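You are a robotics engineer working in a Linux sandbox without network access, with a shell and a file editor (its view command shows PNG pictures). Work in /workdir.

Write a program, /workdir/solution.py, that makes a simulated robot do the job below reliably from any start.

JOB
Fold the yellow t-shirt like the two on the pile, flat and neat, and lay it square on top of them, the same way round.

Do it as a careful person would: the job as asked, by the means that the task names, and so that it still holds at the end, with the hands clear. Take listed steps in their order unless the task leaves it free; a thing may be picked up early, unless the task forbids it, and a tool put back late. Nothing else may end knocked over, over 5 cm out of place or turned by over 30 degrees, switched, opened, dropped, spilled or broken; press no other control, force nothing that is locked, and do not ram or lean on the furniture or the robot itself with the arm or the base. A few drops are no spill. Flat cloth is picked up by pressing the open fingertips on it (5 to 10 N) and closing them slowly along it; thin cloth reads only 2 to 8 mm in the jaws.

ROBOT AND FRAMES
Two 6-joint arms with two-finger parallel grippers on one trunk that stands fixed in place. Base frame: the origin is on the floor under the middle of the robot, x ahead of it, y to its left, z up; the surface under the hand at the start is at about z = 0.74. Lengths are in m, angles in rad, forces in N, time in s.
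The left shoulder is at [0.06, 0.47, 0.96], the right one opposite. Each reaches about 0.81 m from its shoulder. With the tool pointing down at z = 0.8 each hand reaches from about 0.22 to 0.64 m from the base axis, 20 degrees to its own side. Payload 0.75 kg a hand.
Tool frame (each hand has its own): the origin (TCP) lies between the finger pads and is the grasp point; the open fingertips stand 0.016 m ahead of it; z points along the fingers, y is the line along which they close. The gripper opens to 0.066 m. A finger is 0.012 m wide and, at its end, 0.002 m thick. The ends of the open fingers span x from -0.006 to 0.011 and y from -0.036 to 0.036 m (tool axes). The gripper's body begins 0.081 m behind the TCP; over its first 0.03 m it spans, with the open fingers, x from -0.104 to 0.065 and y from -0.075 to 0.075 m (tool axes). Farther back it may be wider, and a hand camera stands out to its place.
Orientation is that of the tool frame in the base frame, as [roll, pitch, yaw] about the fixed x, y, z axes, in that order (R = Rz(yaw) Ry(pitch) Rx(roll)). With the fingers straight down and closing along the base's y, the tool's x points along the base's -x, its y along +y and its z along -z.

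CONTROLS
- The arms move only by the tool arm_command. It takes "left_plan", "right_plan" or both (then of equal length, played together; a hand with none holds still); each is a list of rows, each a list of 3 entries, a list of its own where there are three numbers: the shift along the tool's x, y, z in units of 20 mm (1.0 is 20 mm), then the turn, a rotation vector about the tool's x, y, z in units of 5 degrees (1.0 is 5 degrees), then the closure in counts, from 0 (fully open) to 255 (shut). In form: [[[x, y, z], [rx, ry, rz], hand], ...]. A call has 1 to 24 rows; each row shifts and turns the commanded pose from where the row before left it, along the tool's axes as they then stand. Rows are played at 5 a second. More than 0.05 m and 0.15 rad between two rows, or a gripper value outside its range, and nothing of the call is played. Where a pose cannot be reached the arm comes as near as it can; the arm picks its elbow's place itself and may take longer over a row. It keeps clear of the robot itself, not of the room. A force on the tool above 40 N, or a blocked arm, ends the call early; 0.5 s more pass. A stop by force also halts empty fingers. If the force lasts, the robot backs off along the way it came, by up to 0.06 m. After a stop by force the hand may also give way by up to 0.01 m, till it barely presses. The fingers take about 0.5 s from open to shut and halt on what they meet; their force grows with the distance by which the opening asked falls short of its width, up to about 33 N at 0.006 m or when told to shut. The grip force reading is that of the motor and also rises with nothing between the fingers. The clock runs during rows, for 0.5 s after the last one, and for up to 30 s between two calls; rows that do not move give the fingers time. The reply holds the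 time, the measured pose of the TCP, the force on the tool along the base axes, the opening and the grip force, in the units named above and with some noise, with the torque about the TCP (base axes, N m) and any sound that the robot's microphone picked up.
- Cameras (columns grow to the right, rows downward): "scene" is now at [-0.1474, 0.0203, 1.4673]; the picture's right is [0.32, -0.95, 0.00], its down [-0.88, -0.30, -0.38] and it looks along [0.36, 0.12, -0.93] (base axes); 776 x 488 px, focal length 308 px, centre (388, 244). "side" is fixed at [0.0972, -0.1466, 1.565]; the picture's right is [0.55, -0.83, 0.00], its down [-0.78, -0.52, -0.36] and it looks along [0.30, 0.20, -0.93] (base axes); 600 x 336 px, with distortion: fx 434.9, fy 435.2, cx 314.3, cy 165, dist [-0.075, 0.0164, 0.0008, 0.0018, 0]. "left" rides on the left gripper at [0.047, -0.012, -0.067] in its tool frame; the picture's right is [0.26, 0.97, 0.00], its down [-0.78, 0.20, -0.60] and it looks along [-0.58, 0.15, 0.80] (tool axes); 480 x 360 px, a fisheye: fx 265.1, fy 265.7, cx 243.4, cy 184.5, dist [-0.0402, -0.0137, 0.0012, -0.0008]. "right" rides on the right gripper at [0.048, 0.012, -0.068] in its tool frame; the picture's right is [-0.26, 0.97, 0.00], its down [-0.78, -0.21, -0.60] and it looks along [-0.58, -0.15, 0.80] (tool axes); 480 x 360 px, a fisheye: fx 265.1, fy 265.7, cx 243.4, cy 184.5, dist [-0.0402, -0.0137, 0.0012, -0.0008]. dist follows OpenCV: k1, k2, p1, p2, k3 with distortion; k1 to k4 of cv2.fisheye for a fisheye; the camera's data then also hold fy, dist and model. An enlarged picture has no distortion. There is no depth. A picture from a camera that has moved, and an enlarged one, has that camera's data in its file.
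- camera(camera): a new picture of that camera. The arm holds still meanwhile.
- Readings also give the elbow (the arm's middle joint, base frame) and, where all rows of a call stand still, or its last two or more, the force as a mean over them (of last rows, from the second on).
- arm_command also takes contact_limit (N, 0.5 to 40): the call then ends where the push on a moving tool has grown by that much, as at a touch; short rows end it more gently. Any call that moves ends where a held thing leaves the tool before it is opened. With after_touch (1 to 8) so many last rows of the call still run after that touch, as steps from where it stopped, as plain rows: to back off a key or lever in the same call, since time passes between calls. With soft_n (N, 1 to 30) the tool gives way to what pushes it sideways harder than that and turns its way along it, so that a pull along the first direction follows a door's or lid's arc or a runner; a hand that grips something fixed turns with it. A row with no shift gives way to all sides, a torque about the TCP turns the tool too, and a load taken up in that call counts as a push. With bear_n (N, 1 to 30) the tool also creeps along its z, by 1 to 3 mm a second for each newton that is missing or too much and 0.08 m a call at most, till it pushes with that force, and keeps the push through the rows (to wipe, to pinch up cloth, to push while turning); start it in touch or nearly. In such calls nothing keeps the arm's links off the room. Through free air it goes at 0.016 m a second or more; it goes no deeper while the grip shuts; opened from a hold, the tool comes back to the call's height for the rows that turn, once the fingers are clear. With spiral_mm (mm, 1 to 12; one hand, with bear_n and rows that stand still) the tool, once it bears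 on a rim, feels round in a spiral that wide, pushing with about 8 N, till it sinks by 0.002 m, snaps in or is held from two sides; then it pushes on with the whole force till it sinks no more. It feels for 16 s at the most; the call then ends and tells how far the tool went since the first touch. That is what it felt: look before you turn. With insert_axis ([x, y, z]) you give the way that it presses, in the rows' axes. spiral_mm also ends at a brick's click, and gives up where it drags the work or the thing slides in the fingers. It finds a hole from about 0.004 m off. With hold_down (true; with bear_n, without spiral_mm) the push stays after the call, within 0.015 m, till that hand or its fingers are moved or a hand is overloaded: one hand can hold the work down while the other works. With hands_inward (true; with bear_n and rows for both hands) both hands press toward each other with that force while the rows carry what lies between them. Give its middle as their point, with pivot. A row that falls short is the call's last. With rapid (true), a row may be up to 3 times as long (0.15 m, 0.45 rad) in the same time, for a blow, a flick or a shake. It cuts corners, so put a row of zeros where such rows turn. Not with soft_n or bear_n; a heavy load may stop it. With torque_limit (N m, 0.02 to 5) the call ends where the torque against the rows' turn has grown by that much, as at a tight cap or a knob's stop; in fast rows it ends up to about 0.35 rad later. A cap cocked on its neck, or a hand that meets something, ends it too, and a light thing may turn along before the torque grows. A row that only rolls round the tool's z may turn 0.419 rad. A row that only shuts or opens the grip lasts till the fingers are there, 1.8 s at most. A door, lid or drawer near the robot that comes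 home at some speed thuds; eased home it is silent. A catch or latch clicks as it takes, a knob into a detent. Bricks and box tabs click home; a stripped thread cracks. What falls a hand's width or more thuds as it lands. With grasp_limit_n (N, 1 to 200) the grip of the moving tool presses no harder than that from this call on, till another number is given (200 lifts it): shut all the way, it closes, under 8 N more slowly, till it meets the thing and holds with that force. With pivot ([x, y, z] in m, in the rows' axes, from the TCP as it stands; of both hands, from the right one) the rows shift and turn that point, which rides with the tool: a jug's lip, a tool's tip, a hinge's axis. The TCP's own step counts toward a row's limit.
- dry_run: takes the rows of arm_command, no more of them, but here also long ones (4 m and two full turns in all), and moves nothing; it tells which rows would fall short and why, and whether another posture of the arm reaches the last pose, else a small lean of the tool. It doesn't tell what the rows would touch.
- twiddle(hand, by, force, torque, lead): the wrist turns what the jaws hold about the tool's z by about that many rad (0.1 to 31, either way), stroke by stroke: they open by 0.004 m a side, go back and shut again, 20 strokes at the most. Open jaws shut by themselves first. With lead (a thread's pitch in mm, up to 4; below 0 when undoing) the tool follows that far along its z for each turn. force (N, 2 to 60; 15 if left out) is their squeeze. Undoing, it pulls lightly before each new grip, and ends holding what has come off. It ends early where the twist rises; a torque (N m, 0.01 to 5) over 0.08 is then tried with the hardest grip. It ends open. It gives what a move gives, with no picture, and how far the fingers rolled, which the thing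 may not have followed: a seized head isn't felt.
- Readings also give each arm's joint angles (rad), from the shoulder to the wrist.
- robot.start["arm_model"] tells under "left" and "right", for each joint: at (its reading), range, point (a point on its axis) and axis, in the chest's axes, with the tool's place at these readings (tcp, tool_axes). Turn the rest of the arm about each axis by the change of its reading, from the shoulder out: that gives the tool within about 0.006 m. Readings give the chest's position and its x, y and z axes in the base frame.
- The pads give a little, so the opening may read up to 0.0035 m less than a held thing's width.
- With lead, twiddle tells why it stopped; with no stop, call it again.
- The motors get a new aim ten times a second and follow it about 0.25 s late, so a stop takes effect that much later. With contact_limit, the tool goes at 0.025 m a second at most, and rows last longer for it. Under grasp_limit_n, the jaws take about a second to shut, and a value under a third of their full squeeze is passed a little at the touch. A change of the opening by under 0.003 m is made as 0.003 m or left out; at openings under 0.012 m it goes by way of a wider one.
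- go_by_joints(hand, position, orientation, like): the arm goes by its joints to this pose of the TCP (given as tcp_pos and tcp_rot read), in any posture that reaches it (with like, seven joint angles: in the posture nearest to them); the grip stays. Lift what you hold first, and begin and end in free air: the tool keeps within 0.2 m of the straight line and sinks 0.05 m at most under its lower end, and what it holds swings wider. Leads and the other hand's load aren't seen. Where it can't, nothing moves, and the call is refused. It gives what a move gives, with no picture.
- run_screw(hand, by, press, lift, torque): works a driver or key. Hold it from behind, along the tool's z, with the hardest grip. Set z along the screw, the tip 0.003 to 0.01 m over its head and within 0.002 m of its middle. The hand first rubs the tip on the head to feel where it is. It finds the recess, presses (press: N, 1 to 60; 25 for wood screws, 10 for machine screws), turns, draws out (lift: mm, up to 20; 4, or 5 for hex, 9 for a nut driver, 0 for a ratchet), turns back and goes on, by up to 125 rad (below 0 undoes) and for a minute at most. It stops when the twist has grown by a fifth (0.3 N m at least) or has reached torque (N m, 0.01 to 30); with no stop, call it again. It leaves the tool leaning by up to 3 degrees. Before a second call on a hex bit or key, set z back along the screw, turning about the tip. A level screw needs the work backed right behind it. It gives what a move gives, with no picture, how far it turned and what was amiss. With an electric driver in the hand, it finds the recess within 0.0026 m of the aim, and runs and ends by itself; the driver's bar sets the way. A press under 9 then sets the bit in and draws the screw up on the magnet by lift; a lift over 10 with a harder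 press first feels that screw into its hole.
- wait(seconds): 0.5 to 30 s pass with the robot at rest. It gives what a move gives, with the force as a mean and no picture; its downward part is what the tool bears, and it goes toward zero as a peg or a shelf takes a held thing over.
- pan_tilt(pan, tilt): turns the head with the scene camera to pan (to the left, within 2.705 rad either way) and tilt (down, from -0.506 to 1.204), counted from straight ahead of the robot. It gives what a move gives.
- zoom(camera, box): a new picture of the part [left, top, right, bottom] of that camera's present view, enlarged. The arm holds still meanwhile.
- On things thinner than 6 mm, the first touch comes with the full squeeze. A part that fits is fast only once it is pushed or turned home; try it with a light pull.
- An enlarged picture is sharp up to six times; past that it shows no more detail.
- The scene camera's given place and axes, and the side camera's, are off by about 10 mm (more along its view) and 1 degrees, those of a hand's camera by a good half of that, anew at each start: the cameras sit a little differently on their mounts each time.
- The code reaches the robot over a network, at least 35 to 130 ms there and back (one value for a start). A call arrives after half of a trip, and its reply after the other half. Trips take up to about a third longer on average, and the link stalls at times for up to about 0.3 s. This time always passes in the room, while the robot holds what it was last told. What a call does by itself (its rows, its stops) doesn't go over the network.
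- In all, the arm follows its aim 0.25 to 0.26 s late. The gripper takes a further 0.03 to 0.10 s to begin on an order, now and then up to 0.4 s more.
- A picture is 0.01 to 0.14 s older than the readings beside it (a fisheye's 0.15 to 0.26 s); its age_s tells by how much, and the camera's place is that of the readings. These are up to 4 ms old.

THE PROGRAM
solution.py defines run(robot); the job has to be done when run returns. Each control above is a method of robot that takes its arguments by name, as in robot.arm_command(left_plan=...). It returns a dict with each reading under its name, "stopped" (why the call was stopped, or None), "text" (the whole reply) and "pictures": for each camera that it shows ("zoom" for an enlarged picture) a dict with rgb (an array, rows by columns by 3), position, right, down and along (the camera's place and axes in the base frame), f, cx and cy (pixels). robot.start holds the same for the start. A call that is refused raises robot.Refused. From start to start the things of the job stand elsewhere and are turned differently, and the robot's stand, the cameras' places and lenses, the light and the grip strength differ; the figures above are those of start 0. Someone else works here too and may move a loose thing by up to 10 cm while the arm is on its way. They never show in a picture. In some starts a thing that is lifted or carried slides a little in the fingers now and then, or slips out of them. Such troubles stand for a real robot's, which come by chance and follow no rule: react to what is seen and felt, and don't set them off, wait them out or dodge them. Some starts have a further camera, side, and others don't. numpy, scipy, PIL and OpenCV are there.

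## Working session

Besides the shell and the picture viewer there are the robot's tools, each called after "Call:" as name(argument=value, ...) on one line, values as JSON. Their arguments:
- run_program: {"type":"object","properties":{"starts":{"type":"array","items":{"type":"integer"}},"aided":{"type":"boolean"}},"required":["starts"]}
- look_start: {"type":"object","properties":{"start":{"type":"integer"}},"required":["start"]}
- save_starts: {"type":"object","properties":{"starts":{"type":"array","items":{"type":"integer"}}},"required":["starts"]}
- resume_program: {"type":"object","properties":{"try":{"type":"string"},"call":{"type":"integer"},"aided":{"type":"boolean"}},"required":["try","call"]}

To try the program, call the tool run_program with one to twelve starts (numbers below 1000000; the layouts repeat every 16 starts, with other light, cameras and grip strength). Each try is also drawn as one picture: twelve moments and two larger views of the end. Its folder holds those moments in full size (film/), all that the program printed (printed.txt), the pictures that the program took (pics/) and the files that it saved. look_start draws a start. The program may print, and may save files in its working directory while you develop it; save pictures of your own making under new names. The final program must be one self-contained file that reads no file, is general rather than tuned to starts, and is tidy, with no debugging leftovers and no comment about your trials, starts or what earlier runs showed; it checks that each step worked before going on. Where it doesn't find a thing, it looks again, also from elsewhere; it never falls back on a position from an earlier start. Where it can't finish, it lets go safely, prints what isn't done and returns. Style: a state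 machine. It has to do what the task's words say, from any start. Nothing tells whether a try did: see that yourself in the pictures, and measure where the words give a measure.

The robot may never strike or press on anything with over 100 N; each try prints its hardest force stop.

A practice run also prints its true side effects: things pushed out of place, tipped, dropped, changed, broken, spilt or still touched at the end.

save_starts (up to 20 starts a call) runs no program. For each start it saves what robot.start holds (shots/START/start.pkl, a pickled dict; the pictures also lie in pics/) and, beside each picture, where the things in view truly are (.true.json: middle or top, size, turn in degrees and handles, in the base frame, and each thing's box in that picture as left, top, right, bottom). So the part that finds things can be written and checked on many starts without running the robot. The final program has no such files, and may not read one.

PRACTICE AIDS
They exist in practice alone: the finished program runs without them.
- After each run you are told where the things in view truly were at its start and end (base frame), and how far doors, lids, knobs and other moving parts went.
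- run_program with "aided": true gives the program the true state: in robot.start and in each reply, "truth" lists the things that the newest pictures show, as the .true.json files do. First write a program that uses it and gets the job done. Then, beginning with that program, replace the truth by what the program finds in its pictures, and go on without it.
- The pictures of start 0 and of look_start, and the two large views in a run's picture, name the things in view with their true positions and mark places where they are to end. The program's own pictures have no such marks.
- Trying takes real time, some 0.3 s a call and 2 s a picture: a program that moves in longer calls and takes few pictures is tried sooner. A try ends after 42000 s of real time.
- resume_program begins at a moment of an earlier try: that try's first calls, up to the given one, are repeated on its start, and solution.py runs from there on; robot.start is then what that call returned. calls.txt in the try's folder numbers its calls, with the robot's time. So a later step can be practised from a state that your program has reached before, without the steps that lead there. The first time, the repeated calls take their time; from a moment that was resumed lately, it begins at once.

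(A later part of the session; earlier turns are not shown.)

```bash
cd /workdir; cat dev/src/c_scene.py dev/src/d_shirt.py
```

```text
# ---------------------------------------------------------------- what lies on the table

def colour_logs(rgb, blur=0.8):
    return np.log(cv2.GaussianBlur(rgb.astype(np.float32), (0, 0), blur) + 8).transpose(2, 0, 1)


def disc(radius):
    return cv2.getStructuringElement(cv2.MORPH_ELLIPSE, (2 * int(radius) + 1,) * 2)


def largest_contour(mask):
    contours = cv2.findContours(mask.astype(np.uint8), cv2.RETR_EXTERNAL, cv2.CHAIN_APPROX_NONE)[0]
    return max(contours, key=cv2.contourArea)[:, 0] if contours else np.zeros((0, 2), np.int32)


def area_of(outline):
    return cv2.contourArea(outline.astype(np.float32)) if len(outline) > 2 else 0.0


def find_table(plan):
    """The table top as a convex polygon: the largest bright region without an edge in it."""
    _, green, blue = colour_logs(plan.rgb)
    shade = green + blue
    smooth = np.hypot(cv2.Sobel(shade, -1, 1, 0), cv2.Sobel(shade, -1, 0, 1)) < 0.7
    smooth &= (blue_mask(plan) == 0) & (green > np.percentile(green, 85) - 0.7)
    smooth = cv2.morphologyEx(smooth.astype(np.uint8), cv2.MORPH_OPEN, disc(3))
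    labels, count = ndimage.label(smooth & (plan.xy[..., 0] > DECK_X))
    if not count:
        return None
    light = ndimage.sum(np.exp(2 * green), labels, np.arange(1, count + 1))
    top = (labels == light.argmax() + 1) & (green > np.median(green[labels == light.argmax() + 1]) - 0.45)
    top = cv2.dilate(cv2.morphologyEx(top.astype(np.uint8), cv2.MORPH_OPEN, disc(3)), disc(2))
    hull = cv2.approxPolyDP(cv2.convexHull(largest_contour(top)), 1.0, True)[:, 0]
    table = plan.world(hull)
    return table if area_of(table) > 0.2 else None


def yellow_mask(plan):
    """What is yellower than the table around it, which itself turns yellowish in strong light."""
    red, green, blue = colour_logs(plan.rgb)
    yellow = 2 * green - red - blue
    small = cv2.resize(yellow, None, fx=plan.cell / 0.008, fy=plan.cell / 0.008, interpolation=cv2.INTER_AREA)
    bare = (small < 0.33) & (small > -0.02)
    for _ in range(3):
        weight = cv2.GaussianBlur(bare.astype(np.float32), (0, 0), 5)
        level = cv2.GaussianBlur(small * bare, (0, 0), 5) / (weight + 1e-3)
        bare &= small < level + 0.1
    excess = yellow - cv2.resize(level, yellow.shape[::-1])
    margin = np.where(plan.rgb[..., 1] > 248, 0.17, 0.27)
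    return cv2.morphologyEx((excess > margin).astype(np.uint8), cv2.MORPH_OPEN, disc(1))


def blue_mask(plan):
    red, _, blue = colour_logs(plan.rgb)
    return cv2.morphologyEx((blue - red > 0.12).astype(np.uint8), cv2.MORPH_OPEN, disc(1))


def resampled(outline, step=0.003):
    """A closed outline with evenly spaced points, running counter-clockwise."""
    if cv2.contourArea(outline.astype(np.float32), oriented=True) < 0:
        outline = outline[::-1]
    closed = ndimage.gaussian_filter1d(outline, 1.0, axis=0, mode="wrap")
    closed = np.vstack([closed, closed[:1]])
    run = np.r_[0, np.cumsum(np.linalg.norm(np.diff(closed, axis=0), axis=1))]
    marks = np.arange(0, run[-1], step)
    return np.stack([np.interp(marks, run, column) for column in closed.T], 1)


def outward_normals(outline, span=3):
    tangent = np.roll(outline, -span, axis=0) - np.roll(outline, span, axis=0)
    return np.stack([tangent[:, 1], -tangent[:, 0]], 1) / (np.linalg.norm(tangent, axis=1)[:, None] + 1e-9)


def true_outline(plan, outline, thickness):
    """A thick thing's outline without what its rounded edge hides behind it in a slanted view."""
    normals = outward_normals(outline, 5)
    slant = ((outline - plan.view.position[:2]) * normals).sum(1) / (plan.view.position[2] - TABLE_Z)
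    return outline - normals * (thickness / 2 * (np.hypot(1, slant) - 1))[:, None]


class Box:
    """The rectangle that a folded garment fills; its frame lies in the middle."""

    def __init__(self, outline, along):
        turns = angle_of(along) + np.radians(np.arange(-45, 45, 0.5))
        normals = outward_normals(outline, 6)
        bearings = np.arctan2(normals[:, 1], normals[:, 0])
        votes = np.exp(-(wrap(bearings - turns[:, None], np.pi / 2) / 0.15) ** 2).sum(1)
        frame = Frame(outline.mean(0), heading(turns[votes.argmax()]))
        low, high = np.percentile(frame.local(outline), [6, 94], axis=0)
        self.frame = Frame(frame.world((low + high) / 2), frame.v)
        self.size = high - low
        self.outline = outline

    def corners(self, margin=0.0):
        return self.frame.world(np.array([[-1, -1], [1, -1], [1, 1], [-1, 1]]) * (self.size / 2 + margin))


def find_pile(view, centre, half, cell):
    """The top shirt of the pile; its collar is at the end with cut corners and a seam on top."""
    plan = Plan(view, centre, half, cell, PILE_HEIGHT - PACKET_HEIGHT / 2)
    outline = plan.world(largest_contour(blue_mask(plan)))
    if not 0.022 < area_of(outline) < 0.055:
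        return None
    outline = true_outline(plan, resampled(outline), PACKET_HEIGHT)
    box = Box(outline, [1, 0])
    green = colour_logs(plan.rgb, 0.0015 / cell)[1]
    seams = np.abs(cv2.Laplacian(green, -1))
    inner = plan.fill(box.corners(-0.02))
    gaps = cKDTree(outline).query(box.corners())[0]
    gaps = gaps + np.roll(gaps, -1)
    ends = (box.corners() + np.roll(box.corners(), -1, axis=0)) / 2
    lines = np.array([seams[inner & (np.linalg.norm(plan.xy - end, axis=-1) < 0.055)].mean() for end in ends])
    log("   pile ends", 1000 * gaps, lines / lines.mean())  #D
    return Box(outline, box.frame.origin - ends[(gaps * lines).argmax()])
# ---------------------------------------------------------------- the shirt

# Its pattern, in a Frame whose origin lies between the collar's tips.
HALF_WIDTH, LENGTH, ARMPIT = 0.145, 0.385, 0.16
COLLAR_TIP = 0.047
SHOULDER_END = np.array([0.115, 0.04])
SLEEVE_END = np.array([0.2, 0.13])
UPPER_HALF = np.array([[0.0, 0.004], [COLLAR_TIP, -0.002], [0.06, 0.011], [0.14, 0.048], [0.22, 0.097], [0.182, 0.166]])
SLEEVE_AXIS = 0.5
CREASE, HALF_LENGTH = 0.075, 0.197              # where the long creases start at the shoulders, and the cross fold
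HEM_GRIP = 0.127
SIDES = (1, -1)

Match = namedtuple("Match", "frame score")


def pattern_of(halves):
    """Points along the outline with their outward normals, from each side's lines of corners.

    The lines are given as for the side with positive u, and run from the collar toward the hem.
    """
    points, normals = [], []
    for side, lines in halves.items():
        for line in lines:
            for start, end in zip(line, line[1:]):
                way = np.subtract(end, start)
                count = max(round(np.linalg.norm(way) / 0.008), 1)
                points += [(start + way * (i + 0.5) / count) * [side, 1] for i in range(count)]
                normals += [-left_of(unit(way)) * [side, 1]] * count
    return np.array(points), np.array(normals)


HEM_PATTERN = pattern_of({side: [[(HALF_WIDTH, LENGTH - 0.12), (HALF_WIDTH, LENGTH), (0.0, LENGTH)]] for side in SIDES})
UPPER_PATTERN = pattern_of({side: [UPPER_HALF] for side in SIDES})


def find_print(plan, outline):
    """The blue of the print on the shirt's chest: blue patches that lie within the yellow outline's hull."""
    hull = plan.fill(cv2.convexHull(outline.astype(np.float32))[:, 0])
    inner = cv2.erode(hull.astype(np.uint8), disc(0.006 / plan.cell))
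    labels, count = ndimage.label(blue_mask(plan))
    shares = ndimage.mean(inner, labels, np.arange(1, count + 1)) if count else []
    return np.isin(labels, np.flatnonzero(np.asarray(shares) > 0.5) + 1).astype(np.uint8)


def far_fold(plan, frame, side, stations):
    """The u of a strip's edge on one side at stations along it, from the parts that no arm hides; or None."""
    u, v = np.meshgrid(np.arange(0.0, 0.2, 0.001), np.arange(0.06, LENGTH - 0.01, 0.01))
    places = frame.world(np.dstack([side * u, v]))
    yellow = plan.read(yellow_mask(plan).astype(float), places) > 0.5
    green = plan.read(plan.rgb[..., 1].astype(float), places)
    edge = (yellow * u).max(1)
    beyond = (u > edge[:, None] + 0.004) & (u < edge[:, None] + 0.02)
    seen = (edge > 0) & (np.where(beyond, green, 255).min(1) > 0.45 * np.median(green[:, -20:]))
    if seen.sum() < 8:
        return None
    slope, offset = siegelslopes(edge[seen], v[seen, 0])
    return side * (offset + slope * stations)


class Shirt:
    """The yellow shirt as one picture shows it."""

    def __init__(self, plan):
        self.plan = plan
        yellow = yellow_mask(plan)
        outline = plan.world(largest_contour(yellow))
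        if area_of(outline) < 0.005:
            raise NotFound("the yellow shirt is not in view")
        motif = find_print(plan, outline)
        self.shows_print = motif.sum() * plan.cell ** 2 > 1e-4
        self.print_centre = plan.xy[motif > 0].mean(0) if self.shows_print else np.zeros(2)  #D
        near = cv2.dilate(motif, disc(0.02 / plan.cell))
        outline = plan.world(largest_contour(
            yellow | near & cv2.morphologyEx(yellow | motif, cv2.MORPH_CLOSE, disc(0.02 / plan.cell))))
        self.area = area_of(outline)
        self.mask = plan.fill(outline)
        self.outline = resampled(outline)
        self.centre = plan.xy[self.mask].mean(0)
        self.distance = plan.cell * (ndimage.distance_transform_edt(~self.mask)
                                     - ndimage.distance_transform_edt(self.mask))

    def _fit(self, pattern, poses, slack):
        """For each pose of a pattern, the share of its points that lie on an edge facing their way."""
        v = np.stack([np.cos(poses[:, 2]), np.sin(poses[:, 2])], -1)[:, None]
        u = v[..., ::-1] * [-1, 1]
        points = poses[:, None, :2] + pattern[0][:, :1] * u + pattern[0][:, 1:] * v
        normals = pattern[1][:, :1] * u + pattern[1][:, 1:] * v
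        outer, inner = (self.plan.read(self.distance, points + normals * step) for step in (0.003, -0.003))
        misfit = np.hypot((outer + inner) / 2, 2 * np.minimum(outer - inner - 0.003, 0))
        return np.exp(-(misfit / slack) ** 2).mean(1)

    def match(self, pattern):
        """The frame in which a pattern fits the outline best."""
        middle = pattern[0].mean(0)
        pattern = (pattern[0] - middle, pattern[1])
        normals = outward_normals(self.outline, 8)[::2]
        poses = []
        for point, normal in zip(pattern[0][::3], pattern[1][::3]):
            angles = np.arctan2(normals[:, 1], normals[:, 0]) - angle_of(normal[::-1])
            v = heading(angles).T
            poses.append(np.column_stack([self.outline[::2] - point[0] * v[:, ::-1] * [-1, 1] - point[1] * v, angles]))
        poses = np.vstack(poses)
        steps = np.stack(np.meshgrid(*[np.arange(-2, 3)] * 3), -1).reshape(-1, 3)
        matches = []
        for pose in poses[np.argsort(-self._fit(pattern, poses, 0.012))[:12]]:
            for size in (0.004, 0.002, 0.0007):
                tried = pose + steps * [size, size, 8 * size]
                shares = self._fit(pattern, tried, 0.008)
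                pose = tried[shares.argmax()]
            frame = Frame(pose[:2], heading(pose[2]))
            matches.append(Match(Frame(frame.world(-middle), frame.v), shares.max()))
        return max(matches, key=lambda match: match.score)

    def collar(self, axis):
        """The frame between the collar's two tips, near the top of another frame's axis, and how far they stand out."""
        points = axis.local(self.outline)
        bulge = ((self.outline - (np.roll(self.outline, 6, 0) + np.roll(self.outline, -6, 0)) / 2)
                 * outward_normals(self.outline, 6)).sum(1)
        near = np.flatnonzero((points[:, 1] < points[np.abs(points[:, 0]) < 0.07, 1].min() + 0.03) & (np.abs(points[:, 0]) < 0.1))
        first, second = (a.ravel() for a in np.meshgrid(near, near))
        apart, middle = points[second] - points[first], (points[first] + points[second]) / 2
        fits = (np.abs(apart[:, 0] - 2 * COLLAR_TIP) < 0.017) & (np.abs(apart[:, 1]) < 0.022) & (np.abs(middle[:, 0]) < 0.04)
        scores = fits * np.sqrt(np.maximum(bulge[first], 0) * np.maximum(bulge[second], 0))
        return Match(Frame(axis.world(middle[scores.argmax()]), axis.v), scores.max())

    def side_edge(self, frame, side, low, high):
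        """How far out the outline lies on one side, at stations along the shirt."""
        u, v = frame.local(self.outline).T
        return np.array([np.max(side * u[np.abs(v - station) < 0.005], initial=-1.0)
                         for station in np.arange(low, high + 1e-6, 0.01)])

    def end_edge(self, frame, end, u):
        """Where the outline crosses the line u, at the collar's end (-1) or the hem's (1)."""
        across, v = frame.local(self.outline).T
        return end * np.max(end * v[np.abs(across - u) < 0.003], initial=-1.0)

    def far_ends(self):
        """The two points of a heap that lie farthest apart, the nearer first, each with the way it sticks out.

        On the side away from the camera the outline is that of raised cloth, which truly lies nearer.
        """
        camera = self.plan.view.position
        slant = (self.outline - camera[:2]) / (camera[2] - TABLE_Z)
        facing = (outward_normals(self.outline, 8) * slant).sum(1) / np.linalg.norm(slant, axis=1)
        points = self.outline - slant * (0.028 * np.maximum(facing, 0) ** 1.5)[:, None]
        gaps = np.linalg.norm(points[:, None] - points, axis=-1)
        ends = sorted(np.unravel_index(gaps.argmax(), gaps.shape), key=lambda i: points[i, 0])
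        return [(points[i], self.way_out(self.outline[i])) for i in ends]

    def way_out(self, end):
        """The way in which the cloth sticks out at a point of its outline."""
        cloth = self.plan.xy[self.mask]
        return unit(end - cloth[np.linalg.norm(cloth - end, axis=1) < 0.04].mean(0))

    def sleeve_end(self, frame, side):
        """The middle of what lies farthest out along one sleeve."""
        points = frame.local(self.outline)
        extent = points @ [side * np.cos(SLEEVE_AXIS), np.sin(SLEEVE_AXIS)] - (points[:, 1] > ARMPIT + 0.05)
        extent -= 3 * np.maximum(HALF_WIDTH + 0.01 - side * points[:, 0], 0)
        near = np.linalg.norm(points - points[extent.argmax()], axis=1) < 0.07
        return frame.world(points[near & (extent > extent.max() - 0.008)].mean(0))

    def has_moved(self, plan):
        """Whether a newer picture, with the hands in it, shows yellow cloth where there was none."""
        lit = plan.rgb[..., 1] > 0.45 * np.median(self.plan.rgb[self.mask, 1])
        seen = plan.xy[(yellow_mask(plan) > 0) & lit]
        return (self.plan.read(self.distance, seen) > 0.008).sum() * plan.cell ** 2 > 0.0006
```

```bash
cd /workdir; cat dev/src/e_plan.py dev/src/z_debug.py dev/x_var.py dev/x_run.py dev/x_e.py
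```

```text
# ---------------------------------------------------------------- planning

# The hands' way as (v, height) when they lay the shirt open: its body goes down away from the robot,
# then they draw back, which turns the collar out from under it.
LAY_OPEN = [(-0.3, 0.31), (-0.23, 0.25), (0.05, 0.125), (0.03, 0.085), (-0.035, 0.02)]
# Their way as (u, height) when they hold a crease: out to the other crease, and back over what is laid.
TUCK = [(0.06, 0.33), (0.055, 0.293), (-0.095, 0.156), (-0.065, 0.116), (0.005, 0.05), (0.035, 0.032), (0.053, 0.02)]
TUCK_TURN = 4                                   # the first waypoint after the other crease has formed
# Their way as (v, height) over the pile's middle when they hold the strip by its fold.
STACK = [(-0.115, 0.225), (-0.115, 0.175), (-0.088, 0.148), (0.042, 0.05), (0.072, 0.028)]
CREASE_SPAN, CREASE_MIDDLE = 0.325, 0.208       # distance and middle (v) of the two grips on a crease
CREASE_SLACK, FOLD_SLACK = 0.5, 0.3

# The fingers come down width apart along across, with their middle lead beyond the point meet on
# which they shut. The hand may turn by slack from that; roll lowers the finger on the across side.
# Where they then hold less than least, they try again one step farther into the cloth.
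Grip = namedtuple("Grip", "meet across width lead slack roll step least", defaults=(ANY_CLOTH,))
Posture = namedtuple("Posture", "cost place rot")


def edge_grip(edge, out, depth):
    """One finger stays on the cloth while the other sweeps the edge up against it."""
    width = depth + 0.018
    return Grip(edge - out * depth, out, width, width / 2, 0.9, 0.1, -0.005 * out)


def end_grip(end, out, depth):
    """The fingers come down on both sides of something that sticks out."""
    return Grip(end - out * depth, left_of(out), 0.03 + depth, 0.006, 0.9, 0.0, -0.007 * out)


def crease_grip(middle, across, inward):
    """Both fingers come down on the cloth and gather a ridge along the shirt."""
    return Grip(middle, across, 0.042, 0.006, CREASE_SLACK, 0.0, 0.008 * inward)


def fold_grip(middle, along, inward):
    """Both fingers come down on the strip and gather a ridge across it, with the side that is tucked under."""
    return Grip(middle, along, 0.052, 0.006, FOLD_SLACK, 0.0, 0.004 * inward, FOUR_LAYERS)


def postures_for(hand, grip, pile):
    """The postures in which a hand can make a grip, best first."""
    turn, flip, pitch = (a.ravel() for a in np.meshgrid(
        np.linspace(-grip.slack, grip.slack, 9), [-1, 1], np.arange(0.1, STEEPEST_PITCH + 0.01, 0.1)))
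    across = angle_of(grip.across) + turn
    yaw = across + flip * np.pi / 2
    rot = Rotation.from_euler("ZYX", np.column_stack([yaw, np.pi - pitch, -flip * grip.roll]))
    place = grip.meet + grip.lead * heading(across).T
    tip = np.column_stack([place, np.full(len(place), TABLE_Z + grip.width / 2 * np.sin(grip.roll))])
    margin = np.minimum(reach_margin(hand, tip, rot), reach_margin(hand, at(grip.meet, 0.0), rot))
    fingers = [[0, side * grip.width / 2, z] for side in SIDES for z in (0, -0.02)]
    hull = tip[:, None] + np.vstack([HAND_HULL, fingers]) @ rot.as_matrix().transpose(0, 2, 1)
    in_pile = np.minimum(depth_in(pile.corners(0.012), hull), TABLE_Z + PILE_HEIGHT + 0.008 - hull[..., 2])
    away = np.abs(wrap(yaw - azimuth(hand, grip.meet)))
    cost = (turn / grip.slack) ** 2 + 2 * (pitch - 0.3) ** 2 + 0.3 * away + 40 * np.maximum(0.02 - margin, 0)
    cost += 150 * np.maximum(in_pile.max(1), 0)
    clear = (depth_in_deck(hull) < 0) & (hull[:, :len(HAND_HULL), 2].min(1) > TABLE_Z + 0.008)
    usable = np.flatnonzero((margin > 0.002) & clear & (away < 1.6))
    return [Posture(cost[i], place[i], rot[int(i)]) for i in usable[np.argsort(cost[usable])]]


def cost_of(postures):
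    return sum(posture.cost for posture in postures)


def choose_postures(grips, pile):
    """The best postures for grips by one hand or by both; none where they cannot be made."""
    options = [postures_for(hand, grip, pile) for hand, grip in grips.items()]
    for choice in sorted(itertools.product(*options), key=cost_of):
        if len(choice) == 1 or hands_gap(*[(at(p.place, 0.0), p.rot) for p in choice]) > 0.012:
            return dict(zip(grips, choice))
    return {}


def sides_for(along):
    """For each hand, the side of a frame with this direction that lies toward it."""
    return dict(zip(HANDS, SIDES if along[0] > 0 else SIDES[::-1]))


class Spots:
    """Ways in which a frame could lie on the table, to be rated together."""

    def __init__(self, table, pile, origins, turns):
        self.table, self.pile, self.origin = table, pile, np.atleast_2d(origins)
        self.v = heading(np.atleast_1d(turns)).T
        self.sides = sides_for(self.v.mean(0))
        self.pile_shift = np.zeros(2)
        self.cost = 0.03 * np.abs(wrap(np.atleast_1d(turns), np.pi))

    @classmethod
    def everywhere(cls, table, pile, direction):
        turns = direction + np.radians(np.arange(-50, 51, 5))
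        x, y, turn = (a.ravel() for a in np.meshgrid(np.arange(0.2, 0.75, 0.01), np.arange(-0.3, 0.4, 0.01), turns))
        return cls(table, pile, np.column_stack([x, y]), turn)

    def world(self, u, v):
        return self.origin + u * self.v[:, ::-1] * [-1, 1] + v * self.v

    def want(self, margin, enough, weight=1.0):
        """A margin costs a little under enough, and much under zero."""
        self.cost += weight * (np.maximum(enough - margin, 0) + 10 * np.maximum(-margin, 0))

    def on_table(self, u, v, inside=0.0, weight=1.0):
        self.want(depth_in(self.table, self.world(u, v)) - inside, 0.02, weight)

    def off_pile(self, points):
        corners = self.pile.corners(0.015)
        corners = cv2.convexHull(np.float32(np.vstack([corners, corners + self.pile_shift])))[:, 0]
        self.want(-np.max([depth_in(corners, self.world(u, v)) for u, v in points], 0), 0.02, 2.0)

    def before_deck(self, u, v, room):
        self.want(self.world(u, v)[:, 0] - DECK_X - room, 0.02)

    def in_reach(self, hands, points, weight=1.0):
        """One of the hands is to reach all the points, each given as (u, v, height)."""
        margins = [[best_margin(hand, self.world(u, v), height) for u, v, height in points] for hand in hands]
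        self.want(np.min(margins, 1).max(0) - 0.005, 0.04, weight)

    def pinch_margin(self, hand, u, v, turns, slack):
        """The reach to spare for a pinch in which the fingers point within slack of one of these turns from v."""
        way = self.world(u, v) - SHOULDER[hand][:2]
        margins = []
        for turn, pitch in itertools.product(turns, (0.5, STEEPEST_PITCH)):
            yaw = angle_of(self.v.T) + turn
            yaw += np.clip(wrap(angle_of(way.T) - yaw), -slack, slack)
            wrist = way + WRIST[2] * np.sin(pitch) * heading(yaw).T
            height = TABLE_Z - WRIST[2] * np.cos(pitch) - SHOULDER[hand][2]
            margins.append(wrist_range(height) - np.linalg.norm(wrist, axis=1))
        return np.max(margins, 0) - 0.005

    def best(self):
        index = self.cost.argmin()
        return Frame(self.origin[index], self.v[index])


def laying_margin(frame):
    """The reach that the hands have to spare when they lay the shirt on a pile with this frame."""
    return min(best_margin(hand, frame.world([side * 0.06, v]), PILE_HEIGHT + height) - 0.004
               for hand, side in sides_for(frame.v).items() for v, height in STACK)


def fetching_shift(table, pile):
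    """The shortest slide along the pile's cross axis that brings it well within the reach of both hands."""
    if laying_margin(pile.frame) > 0.004:
        return np.zeros(2)
    for enough, way in itertools.product((0.03, 0.01), sorted(np.arange(-0.3, 0.3, 0.005), key=abs)):
        shift = way * pile.frame.u
        on_table = depth_in(table, pile.corners() + shift).min() > -0.02
        if on_table and laying_margin(Frame(pile.frame.origin + shift, pile.frame.v)) > enough:
            return shift
    raise StepFailed("the pile cannot be brought within the reach of both hands")


def strip_spot(table, pile, side, collar_hand, hem_hand):
    """Where the shirt is to lie with its sides tucked under, its collar away from the robot."""
    spots = Spots.everywhere(table, pile, np.pi)
    spots.pile_shift = fetching_shift(table, pile)
    for edge in SIDES:
        spots.on_table(edge * (CREASE + 0.02), 0.0, 0.005)
        spots.on_table(edge * CREASE, LENGTH, -0.01)
        spots.off_pile([(edge * (CREASE + 0.04), v) for v in np.linspace(0.0, LENGTH, 8)])
        spots.before_deck(edge * CREASE, LENGTH, 0.065)
    for hand, end in ((collar_hand, -1), (hem_hand, 1)):
        v = CREASE_MIDDLE + end * (CREASE_SPAN / 2 + 0.015)
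        spots.in_reach([hand], [(side * u, v, height) for u, height in TUCK])
    for hand, edge in spots.sides.items():
        spots.want(spots.pinch_margin(hand, edge * 0.06, HALF_LENGTH, [-edge * np.pi / 2], FOLD_SLACK), 0.03)
        spots.off_pile([(edge * (CREASE + 0.06), HALF_LENGTH)])
    return spots.best(), spots.cost.min()


def hem_spot(table, pile):
    """Where the shirt is to lie, its collar away from the robot, when it is laid down from its hem."""
    spots = Spots.everywhere(table, pile, np.pi)
    for hand, side in spots.sides.items():
        spots.on_table(side * SHOULDER_END[0], SHOULDER_END[1], 0.01)
        spots.on_table(side * HALF_WIDTH, LENGTH, 0.015)
        spots.off_pile([(side * SLEEVE_END[0], SLEEVE_END[1])]
                       + [(side * u, v) for u in (0.05, HALF_WIDTH) for v in np.linspace(0.05, LENGTH, 7)])
        spots.before_deck(side * CREASE, 0.0, 0.06)
        spots.before_deck(side * HALF_WIDTH, LENGTH, 0.07)
        spots.in_reach([hand], [(side * HEM_GRIP, 0.0, 0.39), (side * HEM_GRIP, LENGTH - 0.025, 0.015)])
    return spots.best()


def opening_spot(table, pile, span):
    """Where two hands, span apart, are to end when they lay the shirt away from the robot."""
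    spots = Spots.everywhere(table, pile, 0.0)
    spots.cost += 0.3 * np.abs(spots.origin[:, 0] - 0.53)
    spots.cost += 0.1 * np.abs(spots.origin[:, 1] + 0.1 * np.sign(pile.frame.origin[1]))
    for hand, side in spots.sides.items():
        spots.on_table(side * span / 2, 0.0, 0.01)
        spots.on_table(side * HALF_WIDTH, -0.24, 0.0, 0.3)
        spots.off_pile([(side * (span / 2 + 0.04), 0.0)]
                       + [(side * u, v) for u in (0.05, HALF_WIDTH) for v in np.linspace(-0.26, 0.03, 6)])
        spots.before_deck(side * HALF_WIDTH, -0.29, 0.02)
        spots.in_reach([hand], [(side * span / 2, 0.0, 0.02), (side * span / 2, -0.31, 0.3)])
    creases = [np.min([spots.pinch_margin(hand, side * CREASE, v, [0.0], CREASE_SLACK) for hand, v in zip(hands, (0.055, -0.17))], 0)
               for side, hands in itertools.product(SIDES, (HANDS, HANDS[::-1]))]
    spots.want(np.max(creases, 0) - 0.01, 0.03)
    return spots.best()
import time as _time, os as _os, pickle as _pickle
np.set_printoptions(precision=3, suppress=True, linewidth=200)
_t0 = _time.time(); _logf = open('log.txt', 'a'); _shots = []
def log(*a): print(*a, file=_logf, flush=True)
def log_move(arms, rows):
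    r = arms.reading
    log(f"  . t={r['time_s']} real={_time.time()-_t0:.0f} n={len(rows)}", *[f"{h[0]}:{arms.measured(h).tip} lag{np.round(arms.lag(h)*1000).astype(int)} F{np.round(r[h+'_ft_force']).astype(int)} o={r[h+'_opening']*1000:.1f}" for h in rows[0]])
def log_truth(reply, tag=''):
    t = [x for x in reply.get('truth') or [] if 'own_corners' in x]
    if 'PILES' in globals(): log('   piles', [(x['name'][:8], x['centre'], x.get('yaw')) for x in reply.get('truth') or [] if 'own_corners' not in x])
    if t: log('   truth', tag, t[0]['own_corners'], t[0]['neck'], 'open', t[0]['lies_open'], 'top', t[0]['top_z'], 'corners', [c[:2] for c in t[0]['corners']])
    b = [x for x in reply.get('truth') or [] if 'blue' in x['name']]
    if t and b and np.linalg.norm(np.subtract(t[0]['centre'], b[0]['centre'])) < 0.09:
        f = Frame(b[0]['centre'][:2], -heading(np.radians(b[0]['yaw'] + 90)))
        log('   TRUE on pile: corners', (1000 * f.local(t[0]['corners'])).round().tolist(), 'centre', (1000 * f.local(t[0]['centre'])).round(), 'neck', (1000 * f.local(t[0]['neck'])).round(), 'own', (1000 * f.local(t[0]['own_corners'])).round().tolist(), 'top', t[0]['top_z'], 'pile', b[0]['centre'], b[0]['yaw'])
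def keep(rgb, tag='', S=390):
    im = np.ascontiguousarray(rgb[:, :, ::-1]); cv2.imwrite(f'v{len(_shots):02d}_{tag.split(" ")[0]}.jpg', im); k = min(S/im.shape[1], S/im.shape[0])
    im = cv2.resize(im, None, fx=k, fy=k, interpolation=cv2.INTER_AREA)[:S, :S]
    o = np.zeros((S, S, 3), np.uint8); o[:im.shape[0], :im.shape[1]] = im
    cv2.putText(o, f"{len(_shots)} {tag}", (3, 14), 0, .48, (255, 0, 0), 2); _shots.append(o)
    t = _shots + [o*0]*(-len(_shots) % 4)
    cv2.imwrite('mont0.jpg', np.vstack([np.hstack(t[i:i+4]) for i in range(0, len(t), 4)]))
def dump(name, obj): _pickle.dump(obj, open(name + '.pkl', 'wb'))
def start_no():
    import re; return int(re.search(r'start(\d+)', _os.getcwd()).group(1))
class Counted:
    def __init__(s, r, n=0): s.r = r; s.start = r.start; s.n = n; s.last = r.start; s.Refused = getattr(r, 'Refused', Exception)
    def __getattr__(s, k):
        def f(**kw):
            out = getattr(s.r, k)(**kw); s.n += 1; s.last = out; return out
        return f
def show(m, tag=None):
    P = m.shirt.plan; im = P.rgb.copy()
    if m.pile: cv2.polylines(im, [np.round(P.pixel(m.pile.corners())).astype(np.int32)], True, (255, 0, 0), 1)
    keep(im, tag or m.state_name); log_truth(m.robot.last, 'look')
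def checkpoint(m, state):
    m.state_name = state.__name__; n = getattr(m.robot, 'n', 0)
    log(f"STATE {state.__name__} call={n} t={m.arms.reading['time_s']} real={_time.time()-_t0:.0f}")
    def plain(x):
        if isinstance(x, Waypoint): return ('Waypoint', tuple(x))
        if isinstance(x, (Frame, Box, Shirt, Plan, View, Arms)): return (type(x).__name__, {k: plain(v) for k, v in vars(x).items() if k not in ('robot', 'xy')})
        if isinstance(x, dict): return {k: plain(v) for k, v in x.items()}
        return x
    dump(f'ck{n:03d}', {k: plain(v.__name__ if k == 'lookout' else v) for k, v in vars(m).items() if k not in ('robot', 'head_poses', 'first')})
def restore(m, path):
    def rich(x):
        if isinstance(x, tuple) and len(x) == 2 and isinstance(x[0], str):
            if x[0] == 'Waypoint': return Waypoint(*x[1])
            o = object.__new__(globals()[x[0]]); vars(o).update(rich(x[1]))
            if x[0] == 'Plan':
                st = (o.count - np.arange(2*o.count))*o.cell; o.xy = np.stack(np.meshgrid(o.centre[0]+st, o.centre[1]+st, indexing='ij'), -1)
            return o
        if isinstance(x, dict): return {k: rich(v) for k, v in x.items()}
        return x
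    vars(m).update(rich(_pickle.load(open(path, 'rb')))); m.arms.robot = m.robot
    if isinstance(getattr(m, 'lookout', 0), str): m.lookout = getattr(m, m.lookout)
    return getattr(m, m.state_name, None)

class Still:
    """answers moves with the present reading, to rebuild the commanded pose after a resume"""
    def __init__(s, r): s.r = r
    def arm_command(s, **k): return s.r
def resumed(robot, run, n, ck=None):
    c = Counted(robot, n); m = Folder(c) if 'left_tcp_pos' in robot.start else None
    if m is None: c.start = c.wait(seconds=.5); m = Folder(c)
    reading = c.start; state = restore(m, f'/workdir/runs/{run}/ck{(n if ck is None else ck):03d}.pkl'); m.arms.reading = reading
    return m, state
def go(m, state, stop=(), limit=60):
    global checkpoint
    plain, t0 = checkpoint, m.arms.reading['time_s']
    def checkpoint(m, state):
        plain(m, state)
        if state.__name__ in stop or m.arms.reading['time_s'] > t0 + limit: raise KeyboardInterrupt
    m.first = state
    try: m.run()
    except KeyboardInterrupt: pass
    except Exception:
        import traceback; log(traceback.format_exc())

def log_packet(m):
    f = m.pile.frame; S = m.shirt
    log("   packet edges L", (1000 * S.side_edge(f, -1, -0.07, 0.07)[::2]).round(), "R", (1000 * S.side_edge(f, 1, -0.07, 0.07)[::2]).round(), "ends", [[round(1000 * S.end_edge(f, e, u)) for u in (-.06, 0, .06)] for e in (-1, 1)], "print", (1000 * f.local(S.print_centre)).round())
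def variant():
    k = int(open('/workdir/tmp/cnt').read()); open('/workdir/tmp/cnt', 'w').write(str(k + 1)); log('VARIANT', k); return k

def hand_views(m, grips):
    if 'HAND_VIEWS' not in globals(): return
    out = {h: (m.robot.camera(camera=h)['pictures'][h], tuple(m.arms.measured(h)), m.arms.offset[h]) for h in grips}
    dump(f'hv{m.robot.n:03d}', dict(views=out, outline=m.shirt.outline, state=m.state_name))
LIMIT=80; PILES=True; HAND_VIEWS=True
VARIANTS={}
_checkpoint=checkpoint
def checkpoint(m,state):
    _checkpoint(m,state)
    t=m.arms.reading['time_s']
    if t>LIMIT and state.__name__ in ('open_heap','hang_by_sleeves','hang_by_hem','hang_by_crease') or t>LIMIT+70: raise KeyboardInterrupt
def run(robot):
    globals().update(VARIANTS.get(start_no(),{}))
    try: Folder(Counted(robot)).run()
    except BaseException:
        import traceback; log(traceback.format_exc()[-900:])
def run(robot):
    m,s=resumed(robot,'020_start45',16); k=variant()
    try:
        spot=opening_spot(m.table,m.pile,SLEEVE_SPAN); A=m.arms; L,R=A.aim['left'].tip,A.aim['right'].tip
        if k==0:
            A.move({'left':[Waypoint(at(L,.12)),Waypoint(at((L+R)/2+[0,.08,0],.27))]})
        if k==1:
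            A.move({'right':[Waypoint(at(R,.12)),Waypoint(at((L+R)/2-[0,.08,0],.27))]})
        if k==2:
            A.move({'left':[Waypoint(at(L+[.02,.06,0],.03))],'right':[Waypoint(at(R+[0,-.06,0],.03))]},.12)
        keep(m.zoom_on((L+R)[:2]/2,.25,.1).rgb,'first')
        m.carry(spot,.3 if k==2 else .24,[(-.25,.3)])
        m.carry(spot,.34,[(-.25,.34)]); m.see_hanging()
    except Exception:
        import traceback; log(traceback.format_exc())
```

```bash
cd /workdir; sed -n 1,270p dev/src/f_machine.py
```

```text
# ---------------------------------------------------------------- the job

PARKED = {"left": Waypoint(at([0.24, 0.5], 0.27), tool_rotation(-0.7, 0.3)),
          "right": Waypoint(at([0.24, -0.5], 0.27), tool_rotation(0.7, 0.3))}
HEAD_POSES = ((0.0, 0.85), (0.0, 1.0), (-0.25, 0.9), (0.25, 0.9))
PRESS = 0.011                                   # how far under the table a pinching hand aims
SLEEVE_SPAN = 0.39
HEM_FLARE = 0.008                               # how much farther out the creases lie at the hem
HELD_WIDTHS = np.array([0.121, 0.14])           # from each hand on one crease to the other crease
STRIP_LIMITS = (0.052, 0.1)                     # between which a straight strip's edges lie from its middle
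SIZE_TOLERANCE, STICKING_TOLERANCE = 0.025, 0.015
MOST_FAILURES, MOST_OPENINGS, MOST_TUCKS, MOST_PUSHES = 8, 8, 3, 3


def letting_go(tip, way, sweep=0.025, opening=0.022):
    """Waypoints that open the fingers a little, stroke the pinched edge flat along way, and rise."""
    return [Waypoint(tip + np.r_[way * sweep * share, rise], None, opening)
            for share, rise in ((0.15, 0.0), (0.45, 0.0), (0.8, 0.0), (1.0, 0.01), (1.0, 0.04), (1.0, 0.08))]


class Folder:
    """The state machine: each state is a method that returns the next one."""

    def __init__(self, robot):
        self.robot = robot
        self.arms = Arms(robot)
        self.head_poses = itertools.cycle(HEAD_POSES)
        self.overview = self.correction = self.table = None
        self.pile = self.home = None            # the pile, and where it stood before it was slid
        self.shirt = self.frame = self.collar = None
        self.spot = self.span = self.side = self.rots = None    # how the hands lay what they hold
        self.crease_sides = SIDES
        self.lookout = self.assess              # the state that looks again after a failure
        self.failures = self.openings = self.tucks = self.pushes = 0
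        self.stacked, self.undone = False, "the shirt is not folded"

    # ------------------------------------------------------------ looking

    def zoom(self, corners):
        """An enlarged picture that holds these points."""
        view = View(self.overview, self.correction)
        pixels = view.pixel(corners)
        limit = np.array(view.rgb.shape[1::-1]) - 1
        box = np.r_[np.clip(pixels.min(0), 0, limit - 20), np.clip(pixels.max(0), 20, limit)]
        picture = self.robot.zoom(camera="scene", box=[int(edge) for edge in box])["pictures"]["zoom"]
        return View(picture, self.correction)

    def zoom_on(self, centre, half, height=0.0):
        return self.zoom([at(centre + half * np.array([i, j]), height) for i in (-1, 1) for j in (-1, 1)])

    def zoom_on_table(self):
        return self.zoom([at([x, y], 0.0) for x, y in ((0.35, 0.66), (0.35, -0.66), (0.12, 0.0), (1.0, 0.0))])

    def park(self, hands=HANDS, opening=0.032):
        routes = {}
        for hand in hands:
            tip = self.arms.aim[hand].tip
            routes[hand] = [Waypoint(at(tip, max(tip[2] - TABLE_Z, 0.1))), PARKED[hand]._replace(opening=opening)]
        self.arms.move(routes)

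    def pile_in(self, wide):
        rough = find_pile(wide, [0.5, 0.0], 0.65, 0.003)
        return rough and find_pile(self.zoom_on(rough.frame.origin, 0.16, 0.03), rough.frame.origin, 0.17, 0.00125)

    def see_pile(self, wide):
        pile = self.pile_in(wide)
        if not pile:
            raise NotFound("the pile is not in view")
        self.pile = pile

    def look(self, height=0.004):
        """Takes the hands out of the way and finds the shirt anew."""
        self.park()
        wide = self.zoom_on_table()
        outline = Shirt(Plan(wide, [0.5, 0.0], 0.65, 0.004, height)).outline
        centre, half = (outline.min(0) + outline.max(0)) / 2, np.ptp(outline, axis=0).max() / 2 + 0.05
        self.shirt = Shirt(Plan(self.zoom_on(centre, half - 0.02, height), centre, half, 0.00125, height))
        show(self)  #D
        return wide

    def see_packet(self):
        """The folded shirt as it lies on the pile."""
        self.look(PILE_HEIGHT + PACKET_HEIGHT / 2)
        return Box(true_outline(self.shirt.plan, self.shirt.outline, PACKET_HEIGHT), self.pile.frame.v)

    def sight_fingertips(self, wide, clearance, x, half):
        """Shows both shut hands to the camera against bare table, near x and half to each side."""
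        middles = np.array([[x + dx, y] for dx in np.arange(0, 0.11, 0.02) for y in (0.03, 0.07, -0.02, -0.07, -0.12)])
        tips = np.array([[at(middle + [0, side * half], 0.12) for side in SIDES] for middle in middles])
        bare = np.minimum(clearance(wide.place(wide.pixel(tips), 0.0)).min(1), 0.06)
        reach = np.min([best_margin(hand, tips[:, i, :2], 0.0) for i, hand in enumerate(HANDS)], 0)
        tips = tips[(bare + np.minimum(reach - 0.02, 0) * 10).argmax()]
        self.arms.move({hand: [Waypoint(tip, tool_rotation(-side * 1.25, 0.6), 0.0)]
                        for hand, side, tip in zip(HANDS, SIDES, tips)})
        view = self.zoom_on(tips.mean(0)[:2], half + 0.1, 0.12)
        pixels = {hand: find_fingertip(view, self.arms.measured(hand)) for hand in HANDS}
        return [(hand, self.arms.measured(hand).tip, view.picture, pixel)
                for hand, pixel in pixels.items() if pixel is not None]

    # ------------------------------------------------------------ handling

    def for_both(self, grips):
        """Two grips, each given to the hand that is better placed for it."""
        choices = [dict(zip(HANDS, order)) for order in (grips, grips[::-1])]
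        choices = [c for c in choices if (c["left"].meet - c["right"].meet)[1] > -0.03]
        rated = [(choose_postures(choice, self.pile), choice) for choice in choices]
        rated = [(cost_of(postures.values()), choice) for postures, choice in rated if postures]
        if not rated:
            raise StepFailed("the shirt lies out of reach")
        return min(rated, key=lambda item: item[0])[1]

    def pinch(self, grips):
        """Pinches up the cloth, after a last look that it still lies there."""
        chosen = choose_postures(grips, self.pile)
        if not chosen:
            raise StepFailed("the shirt lies out of reach")
        log("   pinch", *[f"{h} meet {grips[h].meet} place {p.place} cost {p.cost:.2f} fingers {p.rot.apply(UP)} y {p.rot.apply([0, 1, 0])}" for h, p in chosen.items()])  #D
        self.arms.move({hand: [Waypoint(at(place, 0.09), rot, grips[hand].width), Waypoint(at(place, 0.045), rot)]
                        for hand, (_, place, rot) in chosen.items()})
        centre, half = self.shirt.plan.centre, self.shirt.plan.count * self.shirt.plan.cell
        if self.shirt.has_moved(Plan(self.zoom_on(centre, half), centre, half, 0.002, 0.004)):
            raise StepFailed("the shirt was moved")
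        hand_views(self, grips)  #D
        drift = {hand: 0.7 * self.arms.lag(hand)[:2] for hand in grips}
        for retry in range(3):
            shifts = {hand: retry * grip.step - drift[hand] for hand, grip in grips.items()
                      if not self.arms.holds(hand, grip.least)}
            if shifts and retry:
                log("   RETRY", list(shifts))  #D
                self.arms.move({hand: [Waypoint(None, None, grips[hand].width)] for hand in shifts})
            if shifts:
                self.gather({hand: grips[hand]._replace(meet=grips[hand].meet + shift) for hand, shift in shifts.items()},
                            {hand: chosen[hand].place + shift for hand, shift in shifts.items()}, PRESS + 0.002 * retry)
        self.check_hold()

    def gather(self, grips, places, press):
        """Sets the open fingertips down on places and shuts them, more lightly where the force gets too high."""
        self.arms.move({hand: [Waypoint(at(places[hand], grip.width / 2 * np.sin(grip.roll) + rise))
                               for rise in (0.016, 0.005, -0.002)] for hand, grip in grips.items()})
        for share in (1.0, 0.7, 0.3):
            try:
                return self.arms.move({hand: self.shutting(hand, grip.meet, grip.roll, share * press)
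                                       for hand, grip in grips.items()})
            except StepFailed:
                continue
        raise StepFailed("the fingers could not be shut")

    def shutting(self, hand, meet, roll, press):
        """Waypoints that press the fingertips down, shut them along the table toward meet, and rise."""
        start, _, opening = self.arms.aim[hand]
        low = self.arms.height(hand) - press
        sinking = opening / 2 * np.sin(roll) - 0.003
        return ([Waypoint(at(start, low))] * 3
                + [Waypoint(at(start[:2] + (meet - start[:2]) * share, low - sinking * share), None, opening * (1 - share))
                   for share in (0.2, 0.4, 0.6, 0.8, 1.0)]
                + [Waypoint(at(meet, 0.03))])

    def check_hold(self):
        for hand in HANDS:
            if not self.arms.holds(hand):
                raise StepFailed(f"the {hand} hand holds no cloth")

    def lift(self, height):
        self.arms.move({hand: [Waypoint(at(self.arms.aim[hand].tip, height))] for hand in HANDS})

    def let_go(self, ways, **how):
        self.arms.move({hand: letting_go(self.arms.aim[hand].tip, way, **how) for hand, way in ways.items()})

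    def carry(self, path, hands=HANDS):
        """The hands, their span apart across the spot's axis, go through (v, height) along it."""
        spot, routes = self.spot, {}
        for (hand, side), own in zip(sides_for(spot.v).items(), SIDES):
            rot = tool_rotation(angle_of(-side * spot.u) + own * 0.17, 0.35)
            routes[hand] = [Waypoint(at(spot.world([side * self.span / 2, v]), height), rot) for v, height in path]
        self.arms.move({hand: routes[hand] for hand in hands})

    def along_crease(self, path, speed=0.24):
        """The hands at the crease's ends go through (u, height), each given for both or for each of them."""
        routes = {}
        for i, (hand, end) in enumerate(zip(self.rots, (-1, 1))):
            v = CREASE_MIDDLE + end * self.span / 2
            own = [[np.broadcast_to(value, 2)[i] for value in point] for point in path]
            routes[hand] = [Waypoint(at(self.spot.world([self.side * u, v]), height), self.rots[hand]) for u, height in own]
        self.arms.move(routes, speed)
        self.check_hold()

    def push_pile(self, goal):
        """Slides the pile sideways to a goal frame with the open fingertips of the nearer hand, low on its side."""
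        frame = self.pile.frame
        side = np.sign(frame.local(goal.origin)[0])
        hand = min(HANDS, key=lambda hand: np.linalg.norm(frame.origin - SHOULDER[hand][:2]))

        def beside(frame, gap, height):
            return at(frame.world([-side * (self.pile.size[0] / 2 + 0.004 + gap), 0.0]), height)

        ahead = azimuth(hand, beside(frame, 0.0, 0.0))
        halfway = tool_rotation(ahead + wrap(angle_of(side * frame.u) - ahead) / 2, 0.5)
        first, last = (tool_rotation(angle_of(side * each.u), 0.5) for each in (frame, goal))
        self.pushes += 1
        self.arms.move({hand: [Waypoint(beside(frame, 0.05, 0.2), halfway, 0.06), Waypoint(beside(frame, 0.05, 0.11), first),
                               Waypoint(beside(frame, 0.05, 0.02))]})
        self.arms.move({hand: [Waypoint(beside(frame, 0.04, 0.007))] + [Waypoint(beside(goal, 0.0, 0.007), last)] * 2}, 0.08)
        self.arms.move({hand: [Waypoint(beside(goal, 0.04, 0.025)), Waypoint(beside(goal, 0.05, 0.11)),
                               Waypoint(beside(goal, 0.05, 0.2), halfway)]})
        self.pile.frame = goal

    # ------------------------------------------------------------ states: opening the shirt

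    def survey(self):
        """Finds the table, then sets the camera right by where it sees the fingertips."""
        pan, tilt = next(self.head_poses)
        self.robot.pan_tilt(pan=pan, tilt=tilt)
        self.park(opening=0.0)
        self.overview = self.robot.camera(camera="scene")["pictures"]["scene"]
        self.correction = np.zeros(6)
        wide = self.zoom_on_table()
        plan = Plan(wide, [0.5, 0.0], 0.65, 0.004, 0.0)
        table = find_table(plan)
        if table is None:
            raise NotFound("the table is not in view")
        room = plan.cell * ndimage.distance_transform_edt(plan.fill(table) & (yellow_mask(plan) + blue_mask(plan) == 0))
        sightings = []
        for x, half in ((0.52, 0.11), (0.36, 0.13), (0.45, 0.09), (0.3, 0.1)):
            sightings += self.sight_fingertips(wide, lambda xy: plan.read(room, xy), x, half)
            solution = solve_camera(sightings)
            if solution:
                self.correction, offsets = solution
                self.arms.shift_readings(offsets)
                corners = wide.pixel([at(corner, 0.0) for corner in table])
                self.table = View(wide.picture, self.correction).place(corners, 0.0)
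                return self.lookout
        raise NotFound("the fingertips were not seen clearly")

    def assess(self):
        """Chooses the next step by how the shirt lies."""
        self.see_pile(self.look())
        hem = self.shirt.match(HEM_PATTERN)
        log(f"   hem {hem.score:.2f} area {self.shirt.area:.3f} print", self.shirt.shows_print, "frame", hem.frame.origin, hem.frame.v)  #D
        hem_is_free = hem.score > 0.7 and self.shirt.area > 0.048
        if hem_is_free:
            collar = self.shirt.collar(hem.frame)
            log(f"   collar {collar.score:.4f} at", hem.frame.local(collar.frame.origin), collar.frame.v)  #D
            self.frame, self.collar, self.crease_sides = hem.frame, collar.frame, SIDES
            if collar.score > 0.005 and self.shirt.shows_print and self.shirt.area > 0.06:
                return self.hang_by_crease
        self.openings += 1
        if self.openings > MOST_OPENINGS:
            self.undone = "the shirt could not be spread flat, so it is not folded"
            return self.finish
        if hem_is_free and not self.shirt.shows_print:
            return self.hang_by_hem
        self.frame, score = self.shirt.match(UPPER_PATTERN)
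        log(f"   upper {score:.2f}")  #D
        return self.hang_by_sleeves if score > 0.53 and self.shirt.area > 0.05 else self.open_heap

    def open_heap(self):
        """Takes the shirt by its two far ends; of the nearer one, which is seen better, it takes less."""
        ends = zip(self.shirt.far_ends(), (0.01, 0.015))
        self.pinch(self.for_both([end_grip(end, out, depth) for (end, out), depth in ends]))
        return self.spread

    def hang_by_sleeves(self):
        """Takes the shirt by the ends of its sleeves."""
        ends = [self.shirt.sleeve_end(self.frame, side) for side in SIDES]
        self.pinch(self.for_both([edge_grip(end, self.shirt.way_out(end), 0.022) for end in ends]))
        return self.spread

    def spread(self):
        """Draws the hands apart in the air till the shirt has fallen open or is taut."""
        self.spot = opening_spot(self.table, self.pile, SLEEVE_SPAN)
```

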